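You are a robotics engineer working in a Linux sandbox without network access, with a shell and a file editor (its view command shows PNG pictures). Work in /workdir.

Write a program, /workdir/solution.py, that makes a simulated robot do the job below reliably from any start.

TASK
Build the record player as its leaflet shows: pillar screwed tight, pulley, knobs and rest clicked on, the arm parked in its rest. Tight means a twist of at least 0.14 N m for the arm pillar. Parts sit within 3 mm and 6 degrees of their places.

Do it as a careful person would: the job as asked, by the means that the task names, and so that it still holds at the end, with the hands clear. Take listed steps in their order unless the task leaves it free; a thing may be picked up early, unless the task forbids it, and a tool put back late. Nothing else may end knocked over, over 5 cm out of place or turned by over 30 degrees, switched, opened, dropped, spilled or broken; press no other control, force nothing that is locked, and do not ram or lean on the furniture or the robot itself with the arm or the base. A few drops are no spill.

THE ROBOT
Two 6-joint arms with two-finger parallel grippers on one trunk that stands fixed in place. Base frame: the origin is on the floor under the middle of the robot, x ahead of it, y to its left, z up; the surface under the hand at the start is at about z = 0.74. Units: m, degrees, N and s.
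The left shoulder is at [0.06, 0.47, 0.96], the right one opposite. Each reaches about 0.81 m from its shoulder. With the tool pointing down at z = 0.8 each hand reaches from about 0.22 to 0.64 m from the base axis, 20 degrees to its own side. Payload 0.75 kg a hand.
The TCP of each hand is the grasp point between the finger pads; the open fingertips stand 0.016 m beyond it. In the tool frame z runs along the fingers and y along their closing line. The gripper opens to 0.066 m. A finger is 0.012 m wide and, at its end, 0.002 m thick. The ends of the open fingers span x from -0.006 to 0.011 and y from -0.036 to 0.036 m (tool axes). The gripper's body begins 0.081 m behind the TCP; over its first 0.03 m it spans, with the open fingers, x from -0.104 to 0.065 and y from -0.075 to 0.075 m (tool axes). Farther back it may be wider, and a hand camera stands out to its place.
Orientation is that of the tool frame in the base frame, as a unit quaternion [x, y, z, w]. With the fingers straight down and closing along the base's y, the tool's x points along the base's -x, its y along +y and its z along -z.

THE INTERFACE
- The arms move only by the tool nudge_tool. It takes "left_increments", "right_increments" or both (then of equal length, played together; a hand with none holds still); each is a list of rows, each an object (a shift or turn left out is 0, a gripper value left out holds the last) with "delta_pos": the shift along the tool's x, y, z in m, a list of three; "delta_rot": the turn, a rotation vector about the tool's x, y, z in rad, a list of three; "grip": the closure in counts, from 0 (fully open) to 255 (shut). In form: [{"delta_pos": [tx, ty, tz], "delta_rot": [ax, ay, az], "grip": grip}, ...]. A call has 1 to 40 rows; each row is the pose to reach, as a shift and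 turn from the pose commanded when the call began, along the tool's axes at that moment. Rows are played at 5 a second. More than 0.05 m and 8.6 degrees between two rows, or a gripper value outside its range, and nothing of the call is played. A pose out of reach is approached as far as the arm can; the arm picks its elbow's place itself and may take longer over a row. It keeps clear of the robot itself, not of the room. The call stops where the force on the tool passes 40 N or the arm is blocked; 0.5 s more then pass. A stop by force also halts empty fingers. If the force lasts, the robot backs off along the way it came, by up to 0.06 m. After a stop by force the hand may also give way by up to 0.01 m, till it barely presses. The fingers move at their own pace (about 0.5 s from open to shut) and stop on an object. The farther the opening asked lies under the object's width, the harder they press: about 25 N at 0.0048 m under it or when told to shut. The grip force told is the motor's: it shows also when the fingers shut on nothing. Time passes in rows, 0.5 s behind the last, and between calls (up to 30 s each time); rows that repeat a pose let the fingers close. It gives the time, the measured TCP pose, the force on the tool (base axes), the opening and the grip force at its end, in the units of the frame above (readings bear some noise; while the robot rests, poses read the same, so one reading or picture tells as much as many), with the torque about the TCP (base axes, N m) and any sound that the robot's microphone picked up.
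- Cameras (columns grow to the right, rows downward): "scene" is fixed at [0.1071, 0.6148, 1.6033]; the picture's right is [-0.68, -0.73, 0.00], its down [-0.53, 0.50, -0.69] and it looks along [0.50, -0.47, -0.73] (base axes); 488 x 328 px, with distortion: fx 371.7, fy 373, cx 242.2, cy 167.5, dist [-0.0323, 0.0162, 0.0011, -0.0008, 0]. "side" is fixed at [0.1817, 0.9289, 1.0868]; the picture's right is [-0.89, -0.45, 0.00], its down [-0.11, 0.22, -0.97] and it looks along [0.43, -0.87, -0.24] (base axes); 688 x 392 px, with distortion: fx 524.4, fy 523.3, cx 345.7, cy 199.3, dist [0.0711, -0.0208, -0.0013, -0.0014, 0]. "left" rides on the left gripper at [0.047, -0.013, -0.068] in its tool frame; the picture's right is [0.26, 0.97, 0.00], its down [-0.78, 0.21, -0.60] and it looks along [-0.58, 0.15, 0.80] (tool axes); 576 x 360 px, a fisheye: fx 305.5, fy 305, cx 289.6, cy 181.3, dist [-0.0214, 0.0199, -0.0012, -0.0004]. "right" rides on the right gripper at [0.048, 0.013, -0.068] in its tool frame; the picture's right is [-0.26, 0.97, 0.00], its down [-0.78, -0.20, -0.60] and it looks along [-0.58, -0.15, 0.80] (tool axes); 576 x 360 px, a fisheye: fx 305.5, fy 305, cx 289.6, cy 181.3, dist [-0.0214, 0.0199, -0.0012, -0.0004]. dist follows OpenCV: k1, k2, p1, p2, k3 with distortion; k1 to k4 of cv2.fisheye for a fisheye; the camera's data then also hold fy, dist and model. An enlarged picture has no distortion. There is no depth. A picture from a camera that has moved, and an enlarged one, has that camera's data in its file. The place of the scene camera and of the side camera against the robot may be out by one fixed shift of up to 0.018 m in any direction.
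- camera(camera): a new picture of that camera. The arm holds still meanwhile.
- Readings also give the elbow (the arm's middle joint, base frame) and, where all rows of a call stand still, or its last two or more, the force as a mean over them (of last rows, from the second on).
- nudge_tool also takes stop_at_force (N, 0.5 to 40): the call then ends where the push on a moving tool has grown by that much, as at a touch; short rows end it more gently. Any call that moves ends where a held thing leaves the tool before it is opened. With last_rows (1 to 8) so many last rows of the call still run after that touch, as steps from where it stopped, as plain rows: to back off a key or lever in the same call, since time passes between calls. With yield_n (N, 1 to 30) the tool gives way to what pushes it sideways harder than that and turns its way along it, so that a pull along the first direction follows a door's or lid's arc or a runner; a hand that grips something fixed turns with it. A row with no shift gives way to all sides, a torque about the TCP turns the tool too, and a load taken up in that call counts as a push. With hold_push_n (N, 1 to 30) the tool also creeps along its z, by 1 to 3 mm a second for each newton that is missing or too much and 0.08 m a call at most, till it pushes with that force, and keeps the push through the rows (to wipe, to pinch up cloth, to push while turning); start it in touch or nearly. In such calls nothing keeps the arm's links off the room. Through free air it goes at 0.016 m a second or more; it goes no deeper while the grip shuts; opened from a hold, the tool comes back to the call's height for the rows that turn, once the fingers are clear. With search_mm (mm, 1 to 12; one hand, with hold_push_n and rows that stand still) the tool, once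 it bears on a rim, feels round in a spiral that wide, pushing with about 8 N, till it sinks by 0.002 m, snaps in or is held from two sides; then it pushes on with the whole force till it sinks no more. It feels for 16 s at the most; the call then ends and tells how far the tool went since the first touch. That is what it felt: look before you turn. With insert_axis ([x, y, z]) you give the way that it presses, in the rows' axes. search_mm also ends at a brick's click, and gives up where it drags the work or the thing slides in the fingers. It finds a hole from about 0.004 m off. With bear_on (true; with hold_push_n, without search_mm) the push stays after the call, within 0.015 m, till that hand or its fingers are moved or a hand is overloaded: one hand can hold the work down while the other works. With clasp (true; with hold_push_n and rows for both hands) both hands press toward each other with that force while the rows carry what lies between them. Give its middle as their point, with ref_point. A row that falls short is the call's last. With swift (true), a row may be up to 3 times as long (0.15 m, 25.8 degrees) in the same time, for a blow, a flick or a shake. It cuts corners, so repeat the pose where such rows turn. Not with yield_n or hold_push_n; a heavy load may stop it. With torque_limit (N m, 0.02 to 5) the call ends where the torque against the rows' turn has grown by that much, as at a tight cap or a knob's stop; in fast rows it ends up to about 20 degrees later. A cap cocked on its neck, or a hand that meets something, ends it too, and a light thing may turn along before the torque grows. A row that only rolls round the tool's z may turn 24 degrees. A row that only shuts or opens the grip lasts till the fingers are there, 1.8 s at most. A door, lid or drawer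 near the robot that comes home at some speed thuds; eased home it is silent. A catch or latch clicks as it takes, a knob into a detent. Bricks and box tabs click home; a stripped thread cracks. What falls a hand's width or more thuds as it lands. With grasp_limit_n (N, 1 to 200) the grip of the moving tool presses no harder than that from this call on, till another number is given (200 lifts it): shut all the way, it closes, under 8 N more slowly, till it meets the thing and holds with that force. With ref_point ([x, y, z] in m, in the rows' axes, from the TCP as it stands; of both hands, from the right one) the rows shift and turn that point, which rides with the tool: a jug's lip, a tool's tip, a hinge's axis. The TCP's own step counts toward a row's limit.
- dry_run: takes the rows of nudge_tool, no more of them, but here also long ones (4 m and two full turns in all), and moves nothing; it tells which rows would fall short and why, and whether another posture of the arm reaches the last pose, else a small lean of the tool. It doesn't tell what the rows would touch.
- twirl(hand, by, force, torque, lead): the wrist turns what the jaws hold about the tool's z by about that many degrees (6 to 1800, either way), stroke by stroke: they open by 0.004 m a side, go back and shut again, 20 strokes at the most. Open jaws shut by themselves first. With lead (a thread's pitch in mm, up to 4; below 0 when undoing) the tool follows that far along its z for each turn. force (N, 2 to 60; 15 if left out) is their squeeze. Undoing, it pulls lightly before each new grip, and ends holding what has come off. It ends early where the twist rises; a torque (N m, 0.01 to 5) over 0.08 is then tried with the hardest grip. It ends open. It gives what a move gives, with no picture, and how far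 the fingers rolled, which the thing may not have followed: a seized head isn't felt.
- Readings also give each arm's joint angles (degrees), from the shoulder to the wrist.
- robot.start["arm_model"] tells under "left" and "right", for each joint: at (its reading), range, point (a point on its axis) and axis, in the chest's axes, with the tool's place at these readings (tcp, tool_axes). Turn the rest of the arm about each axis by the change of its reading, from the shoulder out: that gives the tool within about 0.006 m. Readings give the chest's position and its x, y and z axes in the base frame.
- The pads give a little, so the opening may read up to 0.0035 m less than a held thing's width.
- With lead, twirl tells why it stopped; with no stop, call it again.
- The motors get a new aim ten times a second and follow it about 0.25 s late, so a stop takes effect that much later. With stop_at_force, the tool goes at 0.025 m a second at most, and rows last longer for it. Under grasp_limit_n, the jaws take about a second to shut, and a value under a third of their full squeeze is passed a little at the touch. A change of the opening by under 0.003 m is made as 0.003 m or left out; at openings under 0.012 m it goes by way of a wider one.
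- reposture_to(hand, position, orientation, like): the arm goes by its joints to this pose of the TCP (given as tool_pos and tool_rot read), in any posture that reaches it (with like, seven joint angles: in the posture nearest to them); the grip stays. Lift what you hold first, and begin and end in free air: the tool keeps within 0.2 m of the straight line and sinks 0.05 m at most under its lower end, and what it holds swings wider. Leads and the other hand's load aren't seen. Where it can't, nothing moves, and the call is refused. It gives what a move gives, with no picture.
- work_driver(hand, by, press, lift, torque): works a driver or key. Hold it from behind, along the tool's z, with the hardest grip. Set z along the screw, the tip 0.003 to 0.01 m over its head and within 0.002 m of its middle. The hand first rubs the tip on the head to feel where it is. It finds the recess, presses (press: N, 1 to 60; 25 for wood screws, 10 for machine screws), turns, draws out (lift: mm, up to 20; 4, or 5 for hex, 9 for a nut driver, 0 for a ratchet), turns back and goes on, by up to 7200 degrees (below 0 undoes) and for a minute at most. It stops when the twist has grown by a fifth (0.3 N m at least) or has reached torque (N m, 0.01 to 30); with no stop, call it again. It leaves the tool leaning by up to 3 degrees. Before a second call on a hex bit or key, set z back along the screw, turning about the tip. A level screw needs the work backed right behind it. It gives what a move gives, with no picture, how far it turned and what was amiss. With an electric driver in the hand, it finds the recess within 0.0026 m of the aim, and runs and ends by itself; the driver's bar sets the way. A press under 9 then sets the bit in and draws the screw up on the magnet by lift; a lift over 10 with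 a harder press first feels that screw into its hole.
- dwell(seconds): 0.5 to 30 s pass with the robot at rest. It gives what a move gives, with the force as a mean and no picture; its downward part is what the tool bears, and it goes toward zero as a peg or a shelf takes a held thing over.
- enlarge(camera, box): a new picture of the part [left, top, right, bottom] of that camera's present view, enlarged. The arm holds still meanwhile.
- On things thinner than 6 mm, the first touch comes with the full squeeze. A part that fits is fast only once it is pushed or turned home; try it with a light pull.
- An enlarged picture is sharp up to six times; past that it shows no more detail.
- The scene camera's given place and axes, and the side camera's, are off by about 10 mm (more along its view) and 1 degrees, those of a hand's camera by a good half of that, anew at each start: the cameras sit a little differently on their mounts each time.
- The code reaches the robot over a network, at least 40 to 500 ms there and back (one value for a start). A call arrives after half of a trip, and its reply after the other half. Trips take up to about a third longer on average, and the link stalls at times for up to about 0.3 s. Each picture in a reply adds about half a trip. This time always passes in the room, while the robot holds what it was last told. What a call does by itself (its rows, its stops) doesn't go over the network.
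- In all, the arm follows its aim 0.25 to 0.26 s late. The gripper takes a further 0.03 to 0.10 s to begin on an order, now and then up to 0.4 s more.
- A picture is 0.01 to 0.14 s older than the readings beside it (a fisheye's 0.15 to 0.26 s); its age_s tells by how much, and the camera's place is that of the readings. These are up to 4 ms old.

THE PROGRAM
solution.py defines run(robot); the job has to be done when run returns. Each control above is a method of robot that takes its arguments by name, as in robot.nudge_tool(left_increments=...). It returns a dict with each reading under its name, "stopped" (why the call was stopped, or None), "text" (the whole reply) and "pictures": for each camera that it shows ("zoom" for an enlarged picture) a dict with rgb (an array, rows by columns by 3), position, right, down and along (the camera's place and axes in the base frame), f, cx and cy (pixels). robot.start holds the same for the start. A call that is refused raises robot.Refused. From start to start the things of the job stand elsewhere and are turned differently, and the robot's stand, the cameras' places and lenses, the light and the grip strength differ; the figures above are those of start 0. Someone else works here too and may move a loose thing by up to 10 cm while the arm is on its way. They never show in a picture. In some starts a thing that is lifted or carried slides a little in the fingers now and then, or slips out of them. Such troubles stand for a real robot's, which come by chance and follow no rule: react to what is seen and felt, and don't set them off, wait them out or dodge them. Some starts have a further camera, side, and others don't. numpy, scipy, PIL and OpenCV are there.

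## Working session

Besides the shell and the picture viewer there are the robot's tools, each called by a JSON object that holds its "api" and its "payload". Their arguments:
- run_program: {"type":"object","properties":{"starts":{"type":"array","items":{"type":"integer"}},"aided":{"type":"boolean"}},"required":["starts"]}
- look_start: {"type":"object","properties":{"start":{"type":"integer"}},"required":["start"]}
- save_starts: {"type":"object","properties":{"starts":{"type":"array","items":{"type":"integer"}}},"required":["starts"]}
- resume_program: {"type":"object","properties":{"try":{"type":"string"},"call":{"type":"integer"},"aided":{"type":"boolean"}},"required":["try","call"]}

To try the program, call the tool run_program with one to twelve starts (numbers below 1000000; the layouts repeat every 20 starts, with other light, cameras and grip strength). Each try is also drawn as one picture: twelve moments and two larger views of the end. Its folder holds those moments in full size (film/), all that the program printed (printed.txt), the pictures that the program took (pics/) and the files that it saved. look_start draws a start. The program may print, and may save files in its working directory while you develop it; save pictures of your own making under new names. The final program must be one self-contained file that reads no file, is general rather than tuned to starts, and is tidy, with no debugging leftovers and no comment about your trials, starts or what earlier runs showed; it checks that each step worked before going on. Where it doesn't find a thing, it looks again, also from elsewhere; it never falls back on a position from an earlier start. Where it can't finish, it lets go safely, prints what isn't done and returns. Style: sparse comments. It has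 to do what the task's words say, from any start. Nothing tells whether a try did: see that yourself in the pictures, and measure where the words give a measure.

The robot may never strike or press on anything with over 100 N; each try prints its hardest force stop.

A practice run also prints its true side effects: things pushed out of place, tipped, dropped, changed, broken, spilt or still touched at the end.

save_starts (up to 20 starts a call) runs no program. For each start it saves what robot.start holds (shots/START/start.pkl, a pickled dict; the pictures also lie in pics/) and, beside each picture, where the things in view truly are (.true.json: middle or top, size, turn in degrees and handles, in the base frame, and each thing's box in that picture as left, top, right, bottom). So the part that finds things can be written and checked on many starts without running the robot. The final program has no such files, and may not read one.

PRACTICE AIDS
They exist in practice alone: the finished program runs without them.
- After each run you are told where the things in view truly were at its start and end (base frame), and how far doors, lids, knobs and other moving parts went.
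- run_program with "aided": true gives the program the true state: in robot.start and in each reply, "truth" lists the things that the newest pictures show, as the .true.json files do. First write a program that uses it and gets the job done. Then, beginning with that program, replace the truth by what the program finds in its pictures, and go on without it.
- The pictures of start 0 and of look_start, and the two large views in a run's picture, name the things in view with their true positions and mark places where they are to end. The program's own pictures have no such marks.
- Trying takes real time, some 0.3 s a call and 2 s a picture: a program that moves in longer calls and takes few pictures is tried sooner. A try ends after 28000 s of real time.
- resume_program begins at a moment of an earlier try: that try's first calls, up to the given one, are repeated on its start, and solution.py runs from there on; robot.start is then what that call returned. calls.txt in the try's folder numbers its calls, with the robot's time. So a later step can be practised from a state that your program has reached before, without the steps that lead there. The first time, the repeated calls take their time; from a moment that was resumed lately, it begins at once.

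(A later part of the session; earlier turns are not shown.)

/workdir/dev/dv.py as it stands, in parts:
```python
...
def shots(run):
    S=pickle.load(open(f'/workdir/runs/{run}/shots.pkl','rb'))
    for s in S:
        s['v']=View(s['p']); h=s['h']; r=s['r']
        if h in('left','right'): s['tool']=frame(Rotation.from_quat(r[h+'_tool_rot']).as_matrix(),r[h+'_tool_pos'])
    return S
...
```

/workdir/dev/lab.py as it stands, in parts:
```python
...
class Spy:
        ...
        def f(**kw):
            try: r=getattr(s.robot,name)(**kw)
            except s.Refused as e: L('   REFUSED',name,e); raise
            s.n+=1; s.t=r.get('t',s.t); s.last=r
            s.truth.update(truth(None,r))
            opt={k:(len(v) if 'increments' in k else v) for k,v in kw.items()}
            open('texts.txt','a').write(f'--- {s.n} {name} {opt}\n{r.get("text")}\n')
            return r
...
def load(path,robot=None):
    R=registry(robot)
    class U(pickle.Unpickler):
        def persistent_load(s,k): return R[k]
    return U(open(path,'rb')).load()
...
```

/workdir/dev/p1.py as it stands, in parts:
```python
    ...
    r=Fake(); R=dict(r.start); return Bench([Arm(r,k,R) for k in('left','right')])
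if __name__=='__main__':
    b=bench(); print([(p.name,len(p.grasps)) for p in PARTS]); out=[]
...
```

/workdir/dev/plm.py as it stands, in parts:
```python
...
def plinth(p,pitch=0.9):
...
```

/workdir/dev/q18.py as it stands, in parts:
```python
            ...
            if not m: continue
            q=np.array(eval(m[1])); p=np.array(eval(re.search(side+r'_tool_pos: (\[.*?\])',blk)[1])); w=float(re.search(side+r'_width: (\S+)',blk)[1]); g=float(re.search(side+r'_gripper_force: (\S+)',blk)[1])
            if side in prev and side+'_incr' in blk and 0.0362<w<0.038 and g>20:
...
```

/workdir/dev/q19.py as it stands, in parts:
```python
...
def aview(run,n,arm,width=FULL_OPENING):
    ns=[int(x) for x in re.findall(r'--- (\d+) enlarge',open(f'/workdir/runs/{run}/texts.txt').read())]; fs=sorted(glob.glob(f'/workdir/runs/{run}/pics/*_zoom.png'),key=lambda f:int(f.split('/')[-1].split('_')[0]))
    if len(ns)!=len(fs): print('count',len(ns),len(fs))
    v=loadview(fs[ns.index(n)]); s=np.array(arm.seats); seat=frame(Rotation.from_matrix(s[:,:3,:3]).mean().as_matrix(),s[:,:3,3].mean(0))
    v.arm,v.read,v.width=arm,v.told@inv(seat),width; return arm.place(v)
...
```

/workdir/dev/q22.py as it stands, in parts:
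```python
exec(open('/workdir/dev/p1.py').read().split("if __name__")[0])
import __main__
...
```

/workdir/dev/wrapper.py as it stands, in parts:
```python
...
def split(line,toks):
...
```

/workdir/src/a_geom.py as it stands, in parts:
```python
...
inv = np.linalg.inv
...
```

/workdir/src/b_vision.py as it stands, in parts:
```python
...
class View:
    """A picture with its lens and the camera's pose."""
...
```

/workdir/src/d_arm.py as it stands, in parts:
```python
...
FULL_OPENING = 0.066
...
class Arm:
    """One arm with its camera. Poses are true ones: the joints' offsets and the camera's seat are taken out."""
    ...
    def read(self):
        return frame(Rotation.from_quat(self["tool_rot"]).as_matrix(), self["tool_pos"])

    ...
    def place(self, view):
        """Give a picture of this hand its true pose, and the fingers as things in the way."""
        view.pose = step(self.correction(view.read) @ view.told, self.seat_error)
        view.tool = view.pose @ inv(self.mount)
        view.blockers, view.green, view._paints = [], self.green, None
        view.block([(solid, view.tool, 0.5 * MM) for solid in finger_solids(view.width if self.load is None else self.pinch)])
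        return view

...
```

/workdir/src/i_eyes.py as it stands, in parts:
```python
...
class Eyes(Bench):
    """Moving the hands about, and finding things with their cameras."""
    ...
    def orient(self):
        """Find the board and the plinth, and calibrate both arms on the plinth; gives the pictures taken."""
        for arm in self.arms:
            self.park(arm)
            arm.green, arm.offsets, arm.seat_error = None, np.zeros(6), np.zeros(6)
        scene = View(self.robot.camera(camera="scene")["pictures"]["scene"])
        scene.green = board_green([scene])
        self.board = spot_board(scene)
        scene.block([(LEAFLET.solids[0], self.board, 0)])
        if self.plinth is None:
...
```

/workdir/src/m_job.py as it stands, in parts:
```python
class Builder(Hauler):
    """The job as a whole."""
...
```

```bash
cd /workdir; cat dev/lab.py | head -60; cat > dev/replay.py <<'EOF'
exec(open('/workdir/dev/p1.py').read().split("if __name__")[0])
import json,glob
from PIL import Image
class Tape:
    """recorded pictures of a run as a robot that does not move"""
    def __init__(s,run,start):
        s.start=pickle.load(open(f'/workdir/shots/{start}/start.pkl','rb')); s.dir=f'/workdir/runs/{run}_start{start}/pics/'
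        s.files=sorted(glob.glob(s.dir+'*_zoom.png'),key=lambda f:int(f.split('/')[-1].split('_')[0])); s.k=0; s.n=0
    def pic(s,f):
        p=json.load(open(f[:-3]+'json')); p['rgb']=np.array(Image.open(f).convert('RGB')); return p
    def seek(s,n): s.k=[int(f.split('/')[-1].split('_')[0]) for f in s.files].index(n)
    def camera(s,camera): return {'pictures':{camera:s.pic(s.dir+'004_scene.png')}}
def view(arm,box=None):
    r=arm.robot; v=View(r.pic(r.files[r.k])); r.k+=1
    v.arm,v.read,v.width=arm,v.told@inv(arm.seats[0]),FULL_OPENING
    arm.readings[arm.side+'_tool_pos']=v.read[:3,3]; arm.readings[arm.side+'_tool_rot']=Rotation.from_matrix(v.read[:3,:3]).as_quat()
    return arm.place(v)
Arm.view=view
Eyes.go=lambda s,arm,pose,opening=None: setattr(s,'active',arm)
EOF
cat > /tmp/r1.py <<'EOF'
exec(open('/workdir/dev/replay.py').read())
import os; os.makedirs('/tmp/rp',exist_ok=True); os.chdir('/tmp/rp')
def L(*a): print(*a)
r=Tape('042',253); b=Builder(r); views=b.orient(); print(r.k,b.plinth[:3,3],[a.offsets for a in b.arms])
pickle.dump([(a.offsets,a.seat_error,a.green) for a in b.arms]+[b.board],open('/tmp/cal253.pkl','wb'))
EOF
python /tmp/r1.py 2>&1 | tail -20 | cut -c1-200
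```

```text
exec(open('/workdir/dev/dv.py').read())
import io,traceback
G=globals()
def truth(robot,r=None):
    o={}
    for t in (r or robot.start).get('truth',[]): o.setdefault(t['name'],[]).append(t)
    return o
def pack(v):
    d={k:x for k,x in v.__dict__.items() if k not in('_tones','blockers','rgb')}; d['jpg']=cv2.imencode('.png',v.rgb)[1]; return d
def unpack(d):
    v=View.__new__(View); v.__dict__.update(d); v.rgb=cv2.imdecode(d['jpg'],1); v._tones={}; v._paints=None
    v.blockers=[(s,v.tool,0.5*MM) for s in finger_solids(v.width)] if 'tool' in d else []; return v
def layout(i):
    seen={}
    for f in glob.glob(f'/workdir/shots/{i%20}/pics/*.true.json'):
        for t in json.load(open(f))['things']: seen[(t['name'],tuple(t['centre']))]=t
    return list(seen.values())
def start_no():
    try: return int(os.getcwd().split('start')[-1].split('_')[0])
    except Exception: return None
LOG=[None]
def L(*a):
    if LOG[0] is None: LOG[0]=open('log.txt','a')
    print(*a,file=LOG[0],flush=True)
class Spy:
    def __init__(s,robot,n=0): s.robot,s.n,s.start,s.Refused,s.truth,s.t=robot,n,robot.start,robot.Refused,{},0
    def __getattr__(s,name):
        def f(**kw):
            try: r=getattr(s.robot,name)(**kw)
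            except s.Refused as e: L('   REFUSED',name,e); raise
            s.n+=1; s.t=r.get('t',s.t); s.last=r
            s.truth.update(truth(None,r))
            opt={k:(len(v) if 'increments' in k else v) for k,v in kw.items()}
            open('texts.txt','a').write(f'--- {s.n} {name} {opt}\n{r.get("text")}\n')
            return r
        return f
def registry(robot):
    R={k:v for k,v in G.items() if isinstance(v,(type,Part,Shape)) and (not isinstance(v,type) or v.__module__==Part.__module__)}
    R.update({k+'.shape':v.shape for k,v in G.items() if isinstance(v,Part)}); R['robot']=robot; return R
def save(job,path):
    ids={id(v):k for k,v in registry(job.robot).items()}
    class P(pickle.Pickler):
        def persistent_id(s,o): return ids.get(id(o))
    View.__getstate__=lambda v:{**v.__dict__,'_tones':{},'_paints':None}
    P(open(path,'wb'),2).dump(job)
def load(path,robot=None):
    R=registry(robot)
    class U(pickle.Unpickler):
        def persistent_load(s,k): return R[k]
    return U(open(path,'rb')).load()
def checkpoint(job,tag):
    save(job,f'ck_{job.robot.n}.pkl'); L(f'== CK {tag} call {job.robot.n} t {job.robot.t:.0f} cpu {time.process_time():.0f} mem {__import__("resource").getrusage(0).ru_maxrss//1024}')
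PICS=[]
def show(view,items,text=''):
    k=len(glob.glob('v_*.jpg')); im=draw(view,items,1,f'{k} {text}'); cv2.imwrite('v_%03d.jpg'%k,im[:,:,::-1],[1,88]); return k
def mm(x): return np.round(np.asarray(x)*1000,1)
def dpose(A,B):
    x=offset(A,B); return f'{mm(x[:3])} {np.round(np.degrees(x[3:]),1)}'
def verdict(b):
    T=b.robot.truth
find plinth met 0.74 [-17.5  -0.1  -3.3] [  5.5  -3.2 177.2] 0
right 2 met 0.73 [ 0.9 -1.7  0.8] [ 0.  -0.1  0.2]
right 3 met 0.80 [ 0.6 -1.9  0.3] [-0.   0.3  0.1]
right 4 met 0.76 [0.8 1.  0.6] [ 0.1  0.1 -0.1]
right 5 met 0.77 [0.6 0.  1. ] [ 0.  -0.1  0. ]
right 6 met 0.75 [-0.6  0.  -0.1] [-0.1 -0.1 -0. ]
find plinth met 0.77 [-0.6 -2.3 10.4] [-1.   4.1 -0.6] 1
left 2 met 0.77 [ 1.2 -1.8  0.2] [-0.4  0.3  0.1]
left 3 met 0.77 [-1.1  0.8  1.1] [-0.3  0.1  0.2]
left 4 met 0.76 [0.1 0.7 0.3] [ 0.1  0.  -0.1]
left 5 met 0.80 [1.  0.2 0. ] [ 0.2  0.1 -0. ]
left 6 met 0.75 [-0.3  0.7 -0.2] [-0.  0. -0.]
plinth [563.5  -0.3 792.5] [  0.5   0.1 176.8] board [583.6  -9.1 749.5] [ -0.    0.  -88.9] [array([ 1.6,  0.2, -0.4, -3.5,  3. , -0.5]), array([ 1.5,  0.2, -0.2, -3. , -0.6, -1.9])]
12 [ 0.564 -0.     0.792] [array([ 1.634,  0.226, -0.387, -3.518,  2.978, -0.453]), array([ 1.536,  0.232, -0.219, -2.955, -0.627, -1.85 ])]
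```

```bash
cd /workdir && md5sum solution.py bak/solution_041.py && wc solution.py && ls src && ls | head -50
```

```text
a12fd1a9fef93f95eb8e88da3ab676b4  solution.py
a12fd1a9fef93f95eb8e88da3ab676b4  bak/solution_041.py
  2296  15128 118924 solution.py
a_geom.py
b_vision.py
c_shapes.py
d_arm.py
e_room.py
f_calib.py
g_parts.py
h_bench.py
header.txt
i_eyes.py
j_hands.py
k_fit.py
l_haul.py
m_job.py
bak
build.py
dev
lg.sh
mont.py
pics
runs
seg.sh
shots
sm.sh
solution.py
src
start0
tab.py
```

```bash
cd /workdir && cat src/i_eyes.py && cat dev/replay.py && cat /tmp/r1.py
```

```text
def haunting(ghosts, part, pose):
    """How often a part was sought in vain near a pose."""
    return sum(ghost.part is part and norm(ghost.middle - apply(pose, part.middle)) < 0.035 for ghost in ghosts)


class Eyes(Bench):
    """Moving the hands about, and finding things with their cameras."""

    def __init__(self, robot):
        readings = dict(robot.start)
        super().__init__([Arm(robot, side, readings) for side in ("left", "right")])
        self.robot, self.active = robot, None

    def nearest_arm(self, point):
        return min(self.arms, key=lambda arm: norm(arm.shoulder - point))

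    def park(self, arm):
        self.go(arm, frame(turn(EZ, -20 * arm.sign) @ DOWN, (0.33, 0.42 * arm.sign, 1.0)))
        self.active = None

    def go(self, arm, pose, opening=None):
        """Travel to a pose over everything on the table, once the other arm is out of the way."""
        if self.active not in (None, arm):
            self.park(self.active)
        self.active = arm
        for caution in ({}, *[{"stop_at_force": 20}] * 2):
            path = route(arm, pose, arm.cloud(), self.relief(arm.load), 0.865 if arm.load is None else 0.805)
            ensure(arm.follow(path, grip=opening, **caution))
            L('     feed go',dpose(pose,arm.pose),arm.sag) #dbg
            if max(np.divide(apart(arm.pose, pose), (0.02, 4))) < 1:
                return arm.tare()
            L('  resync',dpose(pose,arm.pose)) #dbg
            arm.command, arm.slack = arm.read(), np.zeros(6)
        raise Trouble("the arm does not get where it is sent")

    def overlook(self, arm, point, distance, yaw=0, tilt=15):
        """The tool pose nearest a wanted yaw and tilt from which a point shows at some distance, or None."""
        poses, tilts, yaws = viewpoints(arm, point, distance)
        cost = 3 * arm.strain(poses) + ((yaws - yaw) / 30) ** 2 + ((tilts - tilt) / 20) ** 2
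        cost[self.relief(arm.load).clearance(poses, arm.cloud(), 0.03) < 0.04] = np.inf
        return poses[cost.argmin()] if np.isfinite(cost.min()) else None

    def wide_view(self, arm, pose):
        self.go(arm, pose, None if arm.load else FULL_OPENING)
        view = arm.view(WIDE)
        if arm.green is None:
            arm.green = board_green([view])
            arm.seat_error = fit_fingers(arm, [view])[0]
            arm.place(view)
        return view

    def find_plinth(self, arm, degrees=90):
        """Look for the plinth as a whole, where it was and then elsewhere; gives a picture that has it in the middle."""
        shape, face = self.built(), PLATE_AND_PLATTER if self.fitted(PLATTER) else PLATE_SLAB
        for tries, (shift, yaw) in enumerate(itertools.product(((0, 0), (-0.12, 0), (0, 0.15), (0, -0.15), (0.12, 0)), (0, 60 * arm.sign))):
            guess = shifted(self.plinth, (*shift, 0))
            for _ in range(2):
                standpoint = self.overlook(arm, guess[:3, 3], 0.33, yaw)
                if standpoint is None:
                    break
                view = self.wide_view(arm, standpoint)
                pose, met = fit_plinth(view, shape, guess, 0.15, degrees, face)
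                L('find plinth met %.2f'%met,dpose(self.plinth,pose),show(view,[(shape,pose)],'find')) #dbg
                if apart(pose, guess)[0] < 0.08:
                    if met < max(0.47, 0.55 - 0.02 * tries) + 0.04 * (not self.things):
                        break
                    self.place_plinth(pose)
                    return view
                guess = frame(turn(EZ, heading(pose[:3, 0])), (*pose[:2, 3], PLATE))
        raise Trouble("the plinth is not to be found")

    def orient(self):
        """Find the board and the plinth, and calibrate both arms on the plinth; gives the pictures taken."""
        for arm in self.arms:
            self.park(arm)
            arm.green, arm.offsets, arm.seat_error = None, np.zeros(6), np.zeros(6)
        scene = View(self.robot.camera(camera="scene")["pictures"]["scene"])
        scene.green = board_green([scene])
        self.board = spot_board(scene)
        scene.block([(LEAFLET.solids[0], self.board, 0)])
        if self.plinth is None:
            self.plinth = spot(scene, PLATE_SLAB, frame(None, (*self.board[:2, 3], PLATE)), 0.14, 90)
        sightings, seats, taken = [], {}, {}
        for arm in sorted(self.arms, key=lambda arm: norm(arm.shoulder - self.plinth[:3, 3])):
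            views = taken[arm] = [self.find_plinth(arm)]
            seats[arm] = arm.seat_error
            sightings.append((arm, views[0], inv(views[0].pose) @ self.plinth))
            for yaw, tilt, distance in ((-60, 30, 0.27), (-120, 10, 0.3), (60, 30, 0.27), (120, 10, 0.3), (0, 0, 0.26)):
                self.plinth = solve_offsets(sightings, self.plinth, seats)
                pose = self.overlook(arm, self.plinth[:3, 3], distance, yaw, tilt)
                if pose is not None:
                    views.append(self.wide_view(arm, pose))
                    pose, met = fit_plinth(views[-1], PLINTH, self.plinth, 0.06, 5)
                    L(arm.side,len(views),'met %.2f'%met,dpose(self.plinth,pose)) #dbg
                    if met > 0.58:
                        sightings.append((arm, views[-1], inv(views[-1].pose) @ pose))
            arm.green, seats[arm] = board_green(views), fit_fingers(arm, views)[0]
            self.plinth = solve_offsets(sightings, self.plinth, seats)
        if min(sum(seer is arm for seer, _, _ in sightings) for arm in self.arms) < 3:
            raise Trouble("the plinth does not show well enough")
        views = [arm.place(view) for arm in taken for view in taken[arm]]
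        self.board = fit_board(views, self.board, self.plinth)
        L('plinth',dpose(np.eye(4),self.plinth),'board',dpose(np.eye(4),self.board),[a.offsets.round(1) for a in self.arms]) #dbg
        return views

    def screen(self, view, without=None):
        """Let the known things in a picture hide what lies behind them."""
        reach = np.arange(0.03, 0.7, 0.01)
        axis, spread = view.pose[:3, 3] + np.outer(reach, view.pose[:3, 2]), norm(view.centre / view.focal)
        known = {id(solid) + pose.sum() for solid, pose, _ in view.blockers}
        view.block([(solid, pose, -0.8 * MM) for shape, pose in self.placed(without)[1:] for solid in shape.solids if solid.paint != "green"
                    and id(solid) + pose.sum() not in known and (solid.gap(apply(inv(pose), axis)) < reach * spread + 0.005).any()])
        return view

    def survey(self, views=(), near=None):
        """Look over the table, from new places each time, until no part is missing."""
        relief, views = self.relief(), list(views)
        cells = (0.52, 0, 0) + grid(0.72, 0.02)
        cells[:, 2] = relief.under(cells)
        cells = cells[(np.abs(cells[:, 0] - 0.52) < 0.31) & (cells[:, 2] < PLATE + 0.01)] + 0.004 * EZ
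        worth = np.exp(-(self.off_board(cells) / 0.09) ** 2) if near is None else np.exp(-(norm(cells - near, axis=1) / 0.13) ** 2)
        options, seen = [], []
        for x, y, yaw in itertools.product((0.3, 0.42, 0.54, 0.66), np.arange(-0.55, 0.6, 0.1), (-45, 0, 45)):
            arm = self.nearest_arm((x, y, 0))
            poses, tilts, _ = viewpoints(arm, np.array((x, y, BOARD_TOP)), 0.34, yaws=(yaw,))
            cost = arm.strain(poses) + ((tilts - 15) / 25) ** 2 + np.where(relief.clearance(poses, OPEN_HAND, 0.03) > 0.04, 0, np.inf)
            if np.isfinite(cost.min()):
                options.append((arm, poses[cost.argmin()]))
                seen.append(self.coverage(*options[-1], cells, relief))
        for view in views:
            worth *= 1 - 0.5 * self.coverage(view.arm, view.tool, cells, relief)
        worth += 0.004
        for count in (8, 5, 5, 6, 6) if near is None else (2, 3, 6, 6):
            batch = []
            for _ in range(count):
                k = (np.array(seen) @ worth).argmax()
                batch.append(options.pop(k))
                worth *= 1 - 0.7 * seen.pop(k)
            side = (self.active or self.arms[0]).sign
            views += [self.wide_view(*option) for option in sorted(batch, key=lambda o: (o[0].sign != side, o[1][1, 3] * -o[0].sign))]
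            if not self.things:
                self.board = fit_board(views, self.board, self.plinth)
            known = len(self.ghosts)
            while not all([self.confirm(thing) for thing in self.recognise(views, self.ghosts[known:])]):
                pass
            if not self.missing():
                return

    @staticmethod
    def coverage(arm, tool, cells, relief):
        """How well each place on the ground shows from a tool pose."""
        eye, seen = (tool @ arm.mount)[:3, 3], arm.sees(apply(inv(tool), cells))
        seen[seen] = ~relief.hides(cells[seen], eye)
        return seen * np.clip((unit(eye - cells)[:, 2] - 0.45) / 0.35, 0, 1)

    def patches(self, view, paint, relief):
        """The patches of a paint that lie on the ground in a picture, as (how well it shows, place, picture)."""
        maps = view.paints()
        mask = cv2.morphologyEx(np.uint8(maps[paint] > 127), cv2.MORPH_OPEN, np.ones((3, 3)))
        stats, centres = cv2.connectedComponentsWithStats(mask)[2:]
        ground, found = maps["green"] // 2 + maps["wood"] // 2 + maps["cream"] // 2, []
        for (x, y, w, h, pixels), centre in zip(stats[1:], centres[1:]):
            eye, ray = view.pose[:3, 3], view.ray(centre)
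            place = relief.meets(eye, ray, 0.009)
            pixel, box = norm(place - eye) / view.focal[0], np.s_[max(0, y - 8):y + h + 8, max(0, x - 8):x + w + 8]
            area, around = pixels * pixel ** 2, 2 * ground[box].sum() / max(1, maps["open"][box].sum() - 255 * pixels)
            on_table = abs(place[0] - 0.52) < 0.33 and abs(place[1]) < 0.75 and place[2] < PLATE + 0.03
            if ray[2] < -0.5 and on_table and around > 0.3:
                if 3e-3 < area < 0.03 if paint == "brown" else 4e-5 < area < 3e-3:
                    found.append((area / pixel * -ray[2], place, view))
        return found

    def doubt(self, part, pose):
        """What speaks against a find that lies off the board."""
        return np.interp(self.off_board(apply(pose, part.middle)), (0, 0.02, 0.12, 0.3), (0, 0.06, 0.14, 0.4))

    def off_board(self, places):
        return norm(np.maximum(np.abs(apply(inv(self.board), places)[..., :2]) - (0.45, 0.19), 0), axis=-1)

    def recognise(self, views, refuted=()):
        """Add the missing parts that show in these pictures; gives those that need a closer look."""
        doubtful = []
        for paint in ("brown", "red", "brass", "black", "grey"):
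            parts, fits = [part for part in self.missing() if part.paint == paint], []
            if not parts:
                continue
            relief, reach = self.relief(), max(0.016, 0.7 * max(part.radius for part in parts))
            patches = sorted((patch for view in views for patch in self.patches(self.screen(view), paint, relief)), key=lambda patch: -patch[0])
            for _ in range(len(parts) + 6):
                if patches:
                    place = patches[0][1]
                    best = list(dict.fromkeys(view for _, other, view in patches if norm((other - place)[:2]) < reach))[:2]
                    patches = [patch for patch in patches if norm((patch[1] - place)[:2]) >= reach]
                    fits += [(part, *identify(best, part, place, reach, 3), best) for part in parts]
            L(paint,[(p.name[-4:],round(s,2),len(b)) for p,_,s,b in sorted(fits,key=lambda f:-f[2]) if s>0.4]) #dbg
            fits.sort(key=lambda fit: self.doubt(*fit[:2]) + 0.06 * haunting(self.ghosts, *fit[:2]) - fit[2])
            for part, pose, score, best in fits:
                thing = Thing(part, frame(turn(EY, 45)))
                thing.put(pose)
                merit = min(score - 0.04, score - self.doubt(part, pose)) - haunting(refuted, part, pose)
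                if merit > 0.5 and part in self.missing() and all(norm(t.middle - thing.middle) > 0.012 for t in self.things):
                    self.things.append(thing)
                    doubtful += [thing] * int(merit < 0.72 or len(best) < 2 or paint in ("black", "grey"))
                    L(' found',part.name,mm(thing.middle),'tilt %.0f'%angle(thing.pose[:3,2],EZ),'%.2f'%score,show(best[0],[(part.shape,pose)],part.name)) #dbg
        return doubtful

    def confirm(self, thing):
        """Look closely at a find, and drop it if it is none."""
        try:
            self.locate(self.nearest_arm(thing.middle), thing, expected=False)
        except Lost:
            self.things.remove(thing)
            self.ghosts.append(thing)
        return thing in self.things

    def standpoints(self, arm, thing):
        """Two poses that show a thing closely from well apart."""
        relief, point = self.relief(thing), thing.middle
        poses, _, yaw = (np.concatenate(x) for x in zip(*[viewpoints(arm, point, d + 1.3 * thing.part.radius) for d in (0.125, 0.2)]))
        eyes = (poses @ arm.mount)[:, :3, 3]
        rays = unit(eyes - point)
        cost = arm.strain(poses) + 20 * (rays[:, 2] - 0.85) ** 2 + (yaw / 150) ** 2 + 3 * relief.hides(point, eyes) + 25 * norm(eyes - point, axis=1)
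        cost[relief.clearance(poses, OPEN_HAND, 0.02) < 0.022] = np.inf
        pairs = cost[:, None] + cost + 12 * np.maximum(0, rays @ rays.T - 0.72) + ((yaw[:, None] - yaw) / 200) ** 2
        if not np.isfinite(pairs.min()):
            raise Lost(thing)
        return sorted(poses[list(np.unravel_index(pairs.argmin(), pairs.shape))], key=lambda pose: apart(pose, arm.pose)[1])

    def locate(self, arm, thing, wide=None, expected=True):
        """Measure a thing's pose from two sides."""
        part, views = thing.part, []
        for pose in self.standpoints(arm, thing):
            self.go(arm, pose, FULL_OPENING)
            views.append(self.screen(arm.zoom(thing.middle, part.radius + 0.02), thing))
            if wide is not None:
                wide.append(arm.view(WIDE))
        fits = [identify(views, part, np.r_[thing.middle[:2], lowest(thing.pose, part.cloud)], 0.02),
                likeness(views, part, track(views, part.shape, thing.pose, part.middle, 0.01, 8)[0])]
        pose, score = polish(views, part, *max(fits, key=lambda fit: fit[1]))
        L('locate',part.name,'%.2f'%score,dpose(thing.pose,pose),[show(v,[(part.shape,pose)],part.name) for v in views]) #dbg
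        score -= 0.15 * (self.relief(thing).clearance(pose, part.cloud, 4 * MM) > 0.012 or lowest(pose, part.cloud) < TABLE - 0.012)
        in_place = norm(apply(pose, part.middle) - thing.middle) < 6 * MM and part.turned(pose, thing.pose) < 15
        if score < (0.63 if not in_place else 0.52 if expected else max(0.54, 0.63 - 0.03 * haunting(self.ghosts, part, pose))):
            raise Lost(thing)
        thing.put(pose)
exec(open('/workdir/dev/p1.py').read().split("if __name__")[0])
import json,glob
from PIL import Image
class Tape:
    """recorded pictures of a run as a robot that does not move"""
    def __init__(s,run,start):
        s.start=pickle.load(open(f'/workdir/shots/{start}/start.pkl','rb')); s.dir=f'/workdir/runs/{run}_start{start}/pics/'
        s.files=sorted(glob.glob(s.dir+'*_zoom.png'),key=lambda f:int(f.split('/')[-1].split('_')[0])); s.k=0; s.n=0
    def pic(s,f):
        p=json.load(open(f[:-3]+'json')); p['rgb']=np.array(Image.open(f).convert('RGB')); return p
    def seek(s,n): s.k=[int(f.split('/')[-1].split('_')[0]) for f in s.files].index(n)
    def camera(s,camera): return {'pictures':{camera:s.pic(s.dir+'004_scene.png')}}
def view(arm,box=None):
    r=arm.robot; v=View(r.pic(r.files[r.k])); r.k+=1
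    v.arm,v.read,v.width=arm,v.told@inv(arm.seats[0]),FULL_OPENING
    arm.readings[arm.side+'_tool_pos']=v.read[:3,3]; arm.readings[arm.side+'_tool_rot']=Rotation.from_matrix(v.read[:3,:3]).as_quat()
    return arm.place(v)
Arm.view=view
Eyes.go=lambda s,arm,pose,opening=None: setattr(s,'active',arm)
exec(open('/workdir/dev/replay.py').read())
import os; os.makedirs('/tmp/rp',exist_ok=True); os.chdir('/tmp/rp')
def L(*a): print(*a)
r=Tape('042',253); b=Builder(r); views=b.orient(); print(r.k,b.plinth[:3,3],[a.offsets for a in b.arms])
pickle.dump([(a.offsets,a.seat_error,a.green) for a in b.arms]+[b.board],open('/tmp/cal253.pkl','wb'))
```

```bash
cd /workdir && cat src/m_job.py && cat src/h_bench.py
```

```text
class Builder(Hauler):
    """The job as a whole."""

    def spare(self, part, seat):
        """The loose part of a kind that lies nearest a seat; one that shows nowhere on the table is sought at that seat."""
        place = self.host(part) @ seat
        if part in self.missing():
            self.survey()
        spares = [thing for thing in self.loose() if thing.part is part]
        if not spares:
            spares = [Thing(part, place)]
            self.things += spares
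            self.locate(self.nearest_arm(place[:3, 3]), spares[0])
        return min(spares, key=lambda thing: norm(thing.middle - place[:3, 3]))

    def let_go(self):
        """Get both hands empty and off the work; gives the things that had slipped out of them."""
        slipped = []
        for arm in self.arms:
            arm.command, arm.slack = arm.read(), np.zeros(6)
            if arm.load is not None and self.holds(arm) and not self.threaded(Thing(arm.load.part, arm.pose @ arm.held)):
                self.shed(arm)
            if arm.load is not None or arm["gripper_force"] > 3:
                slipped += [arm.load] if arm.load is not None else []
                self.release(arm)
        return slipped

    def recover(self, trouble, thorough):
        """Find out how things stand after a mishap."""
        lost = [thing for thing in self.let_go() if not self.threaded(thing)]
        if isinstance(trouble, Lost):
            lost.append(trouble.thing)
            self.ghosts.append(trouble.thing)
        self.things = [thing for thing in self.things if thing not in lost]
        self.find_plinth(self.active or self.nearest_arm(self.plinth[:3, 3]), 25)
        if thorough:
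            self.things = [thing for thing in self.things if thing.seat is not None or self.threaded(thing)]
            self.survey()
        elif lost:
            self.survey(near=lost[0].middle)
        self.review((TONE_ARM,))

    def pending(self):
        return [index for index in range(len(STEPS)) if not self.done(index)]

    def review(self, parts):
        """Tell whether these parts, which only lie in their places, are still there."""
        return all(self.inspect(self.nearest_arm(thing.middle), thing, part.seats[0]) for part in parts for thing in self.fitted(part))

    def build(self):
        """Take the leaflet's steps in turn, starting a step afresh after each mishap."""
        mishaps, trouble = collections.Counter(), None
        while max(mishaps.values(), default=0) < 20:
            index, self.attempt = min(self.pending(), default=None), []
            try:
                if not self.things:
                    self.survey(self.orient())
                    checkpoint(self,'surveyed') #dbg
                elif trouble is not None:
                    self.recover(trouble, mishaps[index] % 4 == 0)
                elif index is not None:
                    self.bring_near(index)
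                    self.fit(self.spare(*STEPS[index]), STEPS[index][1])
                    self.stuck = []
                    checkpoint(self,'STEP %d %s'%(index,STEPS[index][0].name)) #dbg
                elif self.review((TONE_ARM, WEIGHT)):
                    return
                trouble = None
            except (Trouble, self.robot.Refused, ValueError, IndexError, cv2.error) as error:
                trouble = error
                self.flops += self.attempt
                self.stuck += [error.thing] if isinstance(error, Stuck) else []
                mishaps[index] += 1
                print(f"Trying again: {error}")
                L('!! TROUBLE',index,error,'call',self.robot.n,[l.strip() for l in traceback.format_exc().splitlines() if ', in ' in l][-1][-30:]) #dbg
                checkpoint(self,'trouble') #dbg


def run(robot):
    robot = Spy(robot) #dbg
    builder = Builder(robot)
    finish(builder)


def finish(builder):
    builder.build()
    try:
        builder.let_go()
        if builder.active is not None:
            builder.park(builder.active)
    except (Trouble, builder.robot.Refused) as trouble:
        print(trouble)
    left = [STEPS[index][0].name for index in builder.pending()]
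    print("Not fitted: " + ", ".join(left) if left else "The record player is built.")
    verdict(builder) #dbg
    L('END',left,'t',builder.robot.t,'cpu',time.process_time()) #dbg
GAP = 4 * MM
PINCH = TIP - 4 * MM * EZ
SLOPS = [(about(PINCH, turn(EZ, a) @ turn(EX, b)), np.hypot(a, b)) for a in (0, -15, 15, -30, 30, -42, 42) for b in (0, -12, 12, -22, 22)]
Move = collections.namedtuple("Move", "arm approach opening grasp width end final")


class Thing:
    """One part as it lies on the table or sits on the plinth."""

    def __init__(self, part, pose):
        self.part, self.pose = part, pose
        self.seat = None

    @property
    def middle(self):
        return apply(self.pose, self.part.middle)

    def put(self, pose):
        """Take a measured pose; a part that looks the same from both ends stays the way round it was."""
        reversed_ = self.part in REVERSIBLE and pose[:3, 2] @ (self.pose[:3, 2] + 0.5 * EZ) < 0
        self.pose = pose @ about(self.part.middle, UPSIDE_DOWN) if reversed_ else pose


class Bench:
    """What is known of the table, and how the arms can move a thing about on it."""

    def __init__(self, arms):
        self.arms, self.things, self.ghosts, self.stuck = arms, [], [], []
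        self.attempt, self.flops = [], []
        self.board = self.plinth = None

    def place_plinth(self, pose):
        self.plinth = pose
        for thing in self.things:
            if thing.seat is not None:
                thing.pose = pose @ thing.seat

    def fitted(self, part):
        return [thing for thing in self.things if thing.part is part and thing.seat is not None]

    def loose(self):
        return [thing for thing in self.things if thing.seat is None]

    def missing(self):
        return [part for part in PARTS if sum(thing.part is part for thing in self.things) < len(part.seats)]

    def misfit(self, thing, seat):
        """How far a thing is short of a seat, how far beside its pin, and how far turned."""
        part, host = thing.part, self.host(thing.part)
        off, way = apply(host @ seat, part.middle) - thing.middle, host[:3, :3] @ part.way
        return off @ way, norm(np.cross(off, way)), part.turned(thing.pose, host @ seat)

    def threaded(self, thing):
        """Whether a thing already sits on its pin."""
        part = thing.part
        misfits = [self.misfit(thing, seat) for seat in part.seats if part is not TONE_ARM and (part.host is None or self.fitted(part.host))]
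        return any(-5 * MM < short < part.depth - 1.7 * MM and beside < 6.5 * MM and turned < 12 for short, beside, turned in misfits)

    def settle_in(self, thing, seat):
        thing.pose = self.host(thing.part) @ seat
        thing.seat = inv(self.plinth) @ thing.pose

    def host(self, part):
        """The pose of what a part goes onto."""
        return self.plinth if part.host is None else self.fitted(part.host)[0].pose

    def built(self, without=None):
        shape = Shape().add(PLINTH, np.eye(4))
        for thing in self.things:
            if thing.seat is not None and thing is not without:
                shape.add(thing.part.shape, thing.seat)
        return shape

    def placed(self, without=None):
        fixed = [(STAND, np.eye(4)), (BOARD, self.board), (LEAFLET, self.board), (PLINTH, self.plinth)]
        things = [(thing.part.shape, thing.pose) for thing in self.things if thing is not without]
        return [(shape, pose) for shape, pose in fixed if pose is not None] + things

    def relief(self, without=None):
        return Relief(self.placed(without))

    def grounded(self, thing, relief):
        """The thing's pose with the height set right, where it lies about on the ground as mapped."""
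        gap = relief.clearance(thing.pose, thing.part.cloud)
        return shifted(thing.pose, -gap * EZ) if abs(gap) < 7 * MM and thing.seat is None else thing.pose

    def qualms(self, tools):
        """A cost for tool poses like those at which a grasp has failed."""
        return sum(4 * (norm(tools[..., :3, 3] - flop[:3, 3], axis=-1) < 0.02) * np.exp(6 * ((tools[..., :3, :3] * flop[:3, :3]).sum((-1, -2)) - 3)) for flop in self.flops)

    def efforts(self, part, poses, relief, slop=np.eye(4), spread=0.0, run_up=(0, 0, 0)):
        """For each pose of a part, arm and grasp: the least cost over the part's spins, and that spin."""
        if len(poses) > 8:
            batches = [self.efforts(part, poses[i:i + 8], relief, slop, spread, run_up) for i in range(0, len(poses), 8)]
            return tuple(np.concatenate(x) for x in zip(*batches))
        tools = (poses[:, None] @ part.spins)[:, :, None] @ (part.grasps @ slop)
        downward = (tools[..., 2, 2] < -0.3) & (np.abs(tools[..., 2, 1]) < 0.87)
        costs = np.full((len(self.arms),) + downward.shape, np.inf)
        for arm, cost in zip(self.arms, costs):
            P = tools[downward]
            strain = arm.strain(np.array([P, frame(None, run_up) @ P]), part in (PLATTER, WEIGHT)).max(0)
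            cost[downward] = strain + 2 * (1 + P[:, 2, 2]) + 0.1 * (arm.joints(P)[0][:, 5] / 90) ** 2
        for width in np.unique(part.widths):
            k = np.isfinite(costs).any(0) & (part.widths == width)
            costs[:, k] += relief.crowding(tools[k], width + 2 * GAP + spread) + self.qualms(tools[k])
        costs = costs.swapaxes(0, 1) + part.costs
        return costs.min(2), costs.argmin(2)

    def berths(self, part, relief, lay):
        """Poses in which the part lies one way on free, level ground, turned in every way, near each of some handy places."""
        points = (0.45, 0, 0) + grid(0.5, 0.015)
        points = points[np.abs(points[:, 0] - 0.46) < 0.16]
        points[:, 2] = relief.under(points)
        points = points[relief.under(points, 0.02) < np.minimum(points[:, 2], self.board[2, 3]) + 1.5 * MM]
        wanted = [(0.33, 0), (0.47, 0)] + [(x, side * y) for side in (1, -1) for x, y in ((0.45, 0.15), (0.4, 0.3), (0.52, 0.33))]
        outline, poses = apply(lay, part.cloud[::len(part.cloud) // 50]), []
        for spun in spins(24)[:24 // len(part.spins) if abs(lay[2, 2]) > 0.99 else 24]:
            places = points[:, None] + apply(spun, outline)
            lowest_ground = np.min([relief.under(places + 0.012 * d).min(1) for d in spins(4)[:, :3, 0]], axis=0)
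            free = points[(relief.under(places, 0.02).max(1) < lowest_ground + 3 * MM) & (places[..., 0].min(1) > 0.29)]
            poses += [frame(spun[:3, :3], free[k]) @ lay for k in {norm(free[:, :2] - w, axis=1).argmin() for w in wanted if len(free)}]
        return poses

    def stages(self, part, relief, lays):
        """Poses in which a part can wait for another grasp, and what it costs to use each."""
        found = [(pose, 1.5 + 2 * (part.round and abs(lay[2, 2]) < 0.99) + 0.7 * (lowest(pose, part.cloud) < TABLE + 0.004))
                 for lay in lays for pose in self.berths(part, relief, lay)]
        if part is TONE_ARM and self.fitted(PILLAR) and lays is part.waits[0]:
            poses = self.plinth @ part.seats[0] @ spins(24)
            found += [(pose, 1.5) for pose in poses[relief.clearance(poses, part.cloud[part.cloud[:, 1] < -0.02], 4 * MM) > 3 * MM]]
        return np.array([pose for pose, _ in found]).reshape(-1, 4, 4), np.array([cost for _, cost in found])

    def starts(self, thing, relief):
        """For each arm and grasp: the least cost of taking the thing where it lies, the tool's pose on it and the opening for that.
        Fingers that come askew turn the thing as they shut."""
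        part, pose = thing.part, self.grounded(thing, relief)
        slops, askew = (np.array(x) for x in zip(*SLOPS))
        costs, spun = (np.concatenate(x) for x in zip(*[self.efforts(part, pose[None], relief, slop, 0.4 * MM * a) for slop, a in SLOPS]))
        costs += (askew * (0.05 + part.radius))[:, None, None]
        k = costs.argmin(0)
        return costs.min(0), part.spins[np.take_along_axis(spun, k[None], 0)[0]] @ part.grasps @ slops[k], part.widths + 2 * GAP + 0.4 * MM * askew[k]

    def plan(self, thing, poses, run_up=(0, 0, 0)):
        """The next move that brings a thing nearer one of these poses, by way of other places and grasps where it has to."""
        part, relief, goals = thing.part, self.relief(thing), len(poses)
        if not goals:
            raise Stuck(thing)
        start, approaches, openings = self.starts(thing, relief)
        togo, tolls = np.zeros(goals), np.zeros(0)
        costs, spun = self.efforts(part, poses, relief, run_up=run_up)
        lean = np.degrees(np.arccos(np.clip(-poses[:, None, 2, :3] @ part.grasps[:, :3, 2].T, -1, 1)))
        costs += (lean / {PILLAR: 6, PLATTER: 15}.get(part, 35)) ** 2
        for lays, enough in zip(part.waits, (1.5, 5)):
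            if (start + costs + togo[:, None, None]).min() > enough and np.isfinite(start.min()) and not self.threaded(thing):
                stages, fees = self.stages(part, relief, lays)
                poses, togo, tolls = np.concatenate([poses, stages]), np.r_[togo, fees + np.inf], np.r_[tolls, fees]
                costs, spun = (np.concatenate(x) for x in zip((costs, spun), self.efforts(part, stages, relief)))
                for _ in range(4):
                    togo[goals:] = (costs[goals:] + (costs + togo[:, None, None]).min(0)).min((1, 2), initial=np.inf) + tolls
        total = start + costs + togo[:, None, None]
        if not np.isfinite(total.min()):
            raise Stuck(thing)
        k, i, g = np.unravel_index(total.argmin(), total.shape)
        move = Move(self.arms[i], approaches[i, g], openings[i, g], part.grasps[g], part.widths[g], poses[k] @ part.spins[spun[k, i, g]], k < goals)
        L('plan',part.name,self.arms[i].side,'goal' if k<goals else 'stage %s z%.0f'%(poses[k][:3,3],angle(poses[k][:3,2],EZ)),'cost %.1f %.1f %.1f'%(start[i,g],costs[k,i,g],togo[k]),'w%.0f/%.0f'%(mm(part.widths[g]),mm(move.opening)),'tilt %.0f %.0f'%(angle((thing.pose@move.approach)[:3,2],-EZ),angle((move.end@move.grasp)[:3,2],-EZ))) #dbg
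        return move
```

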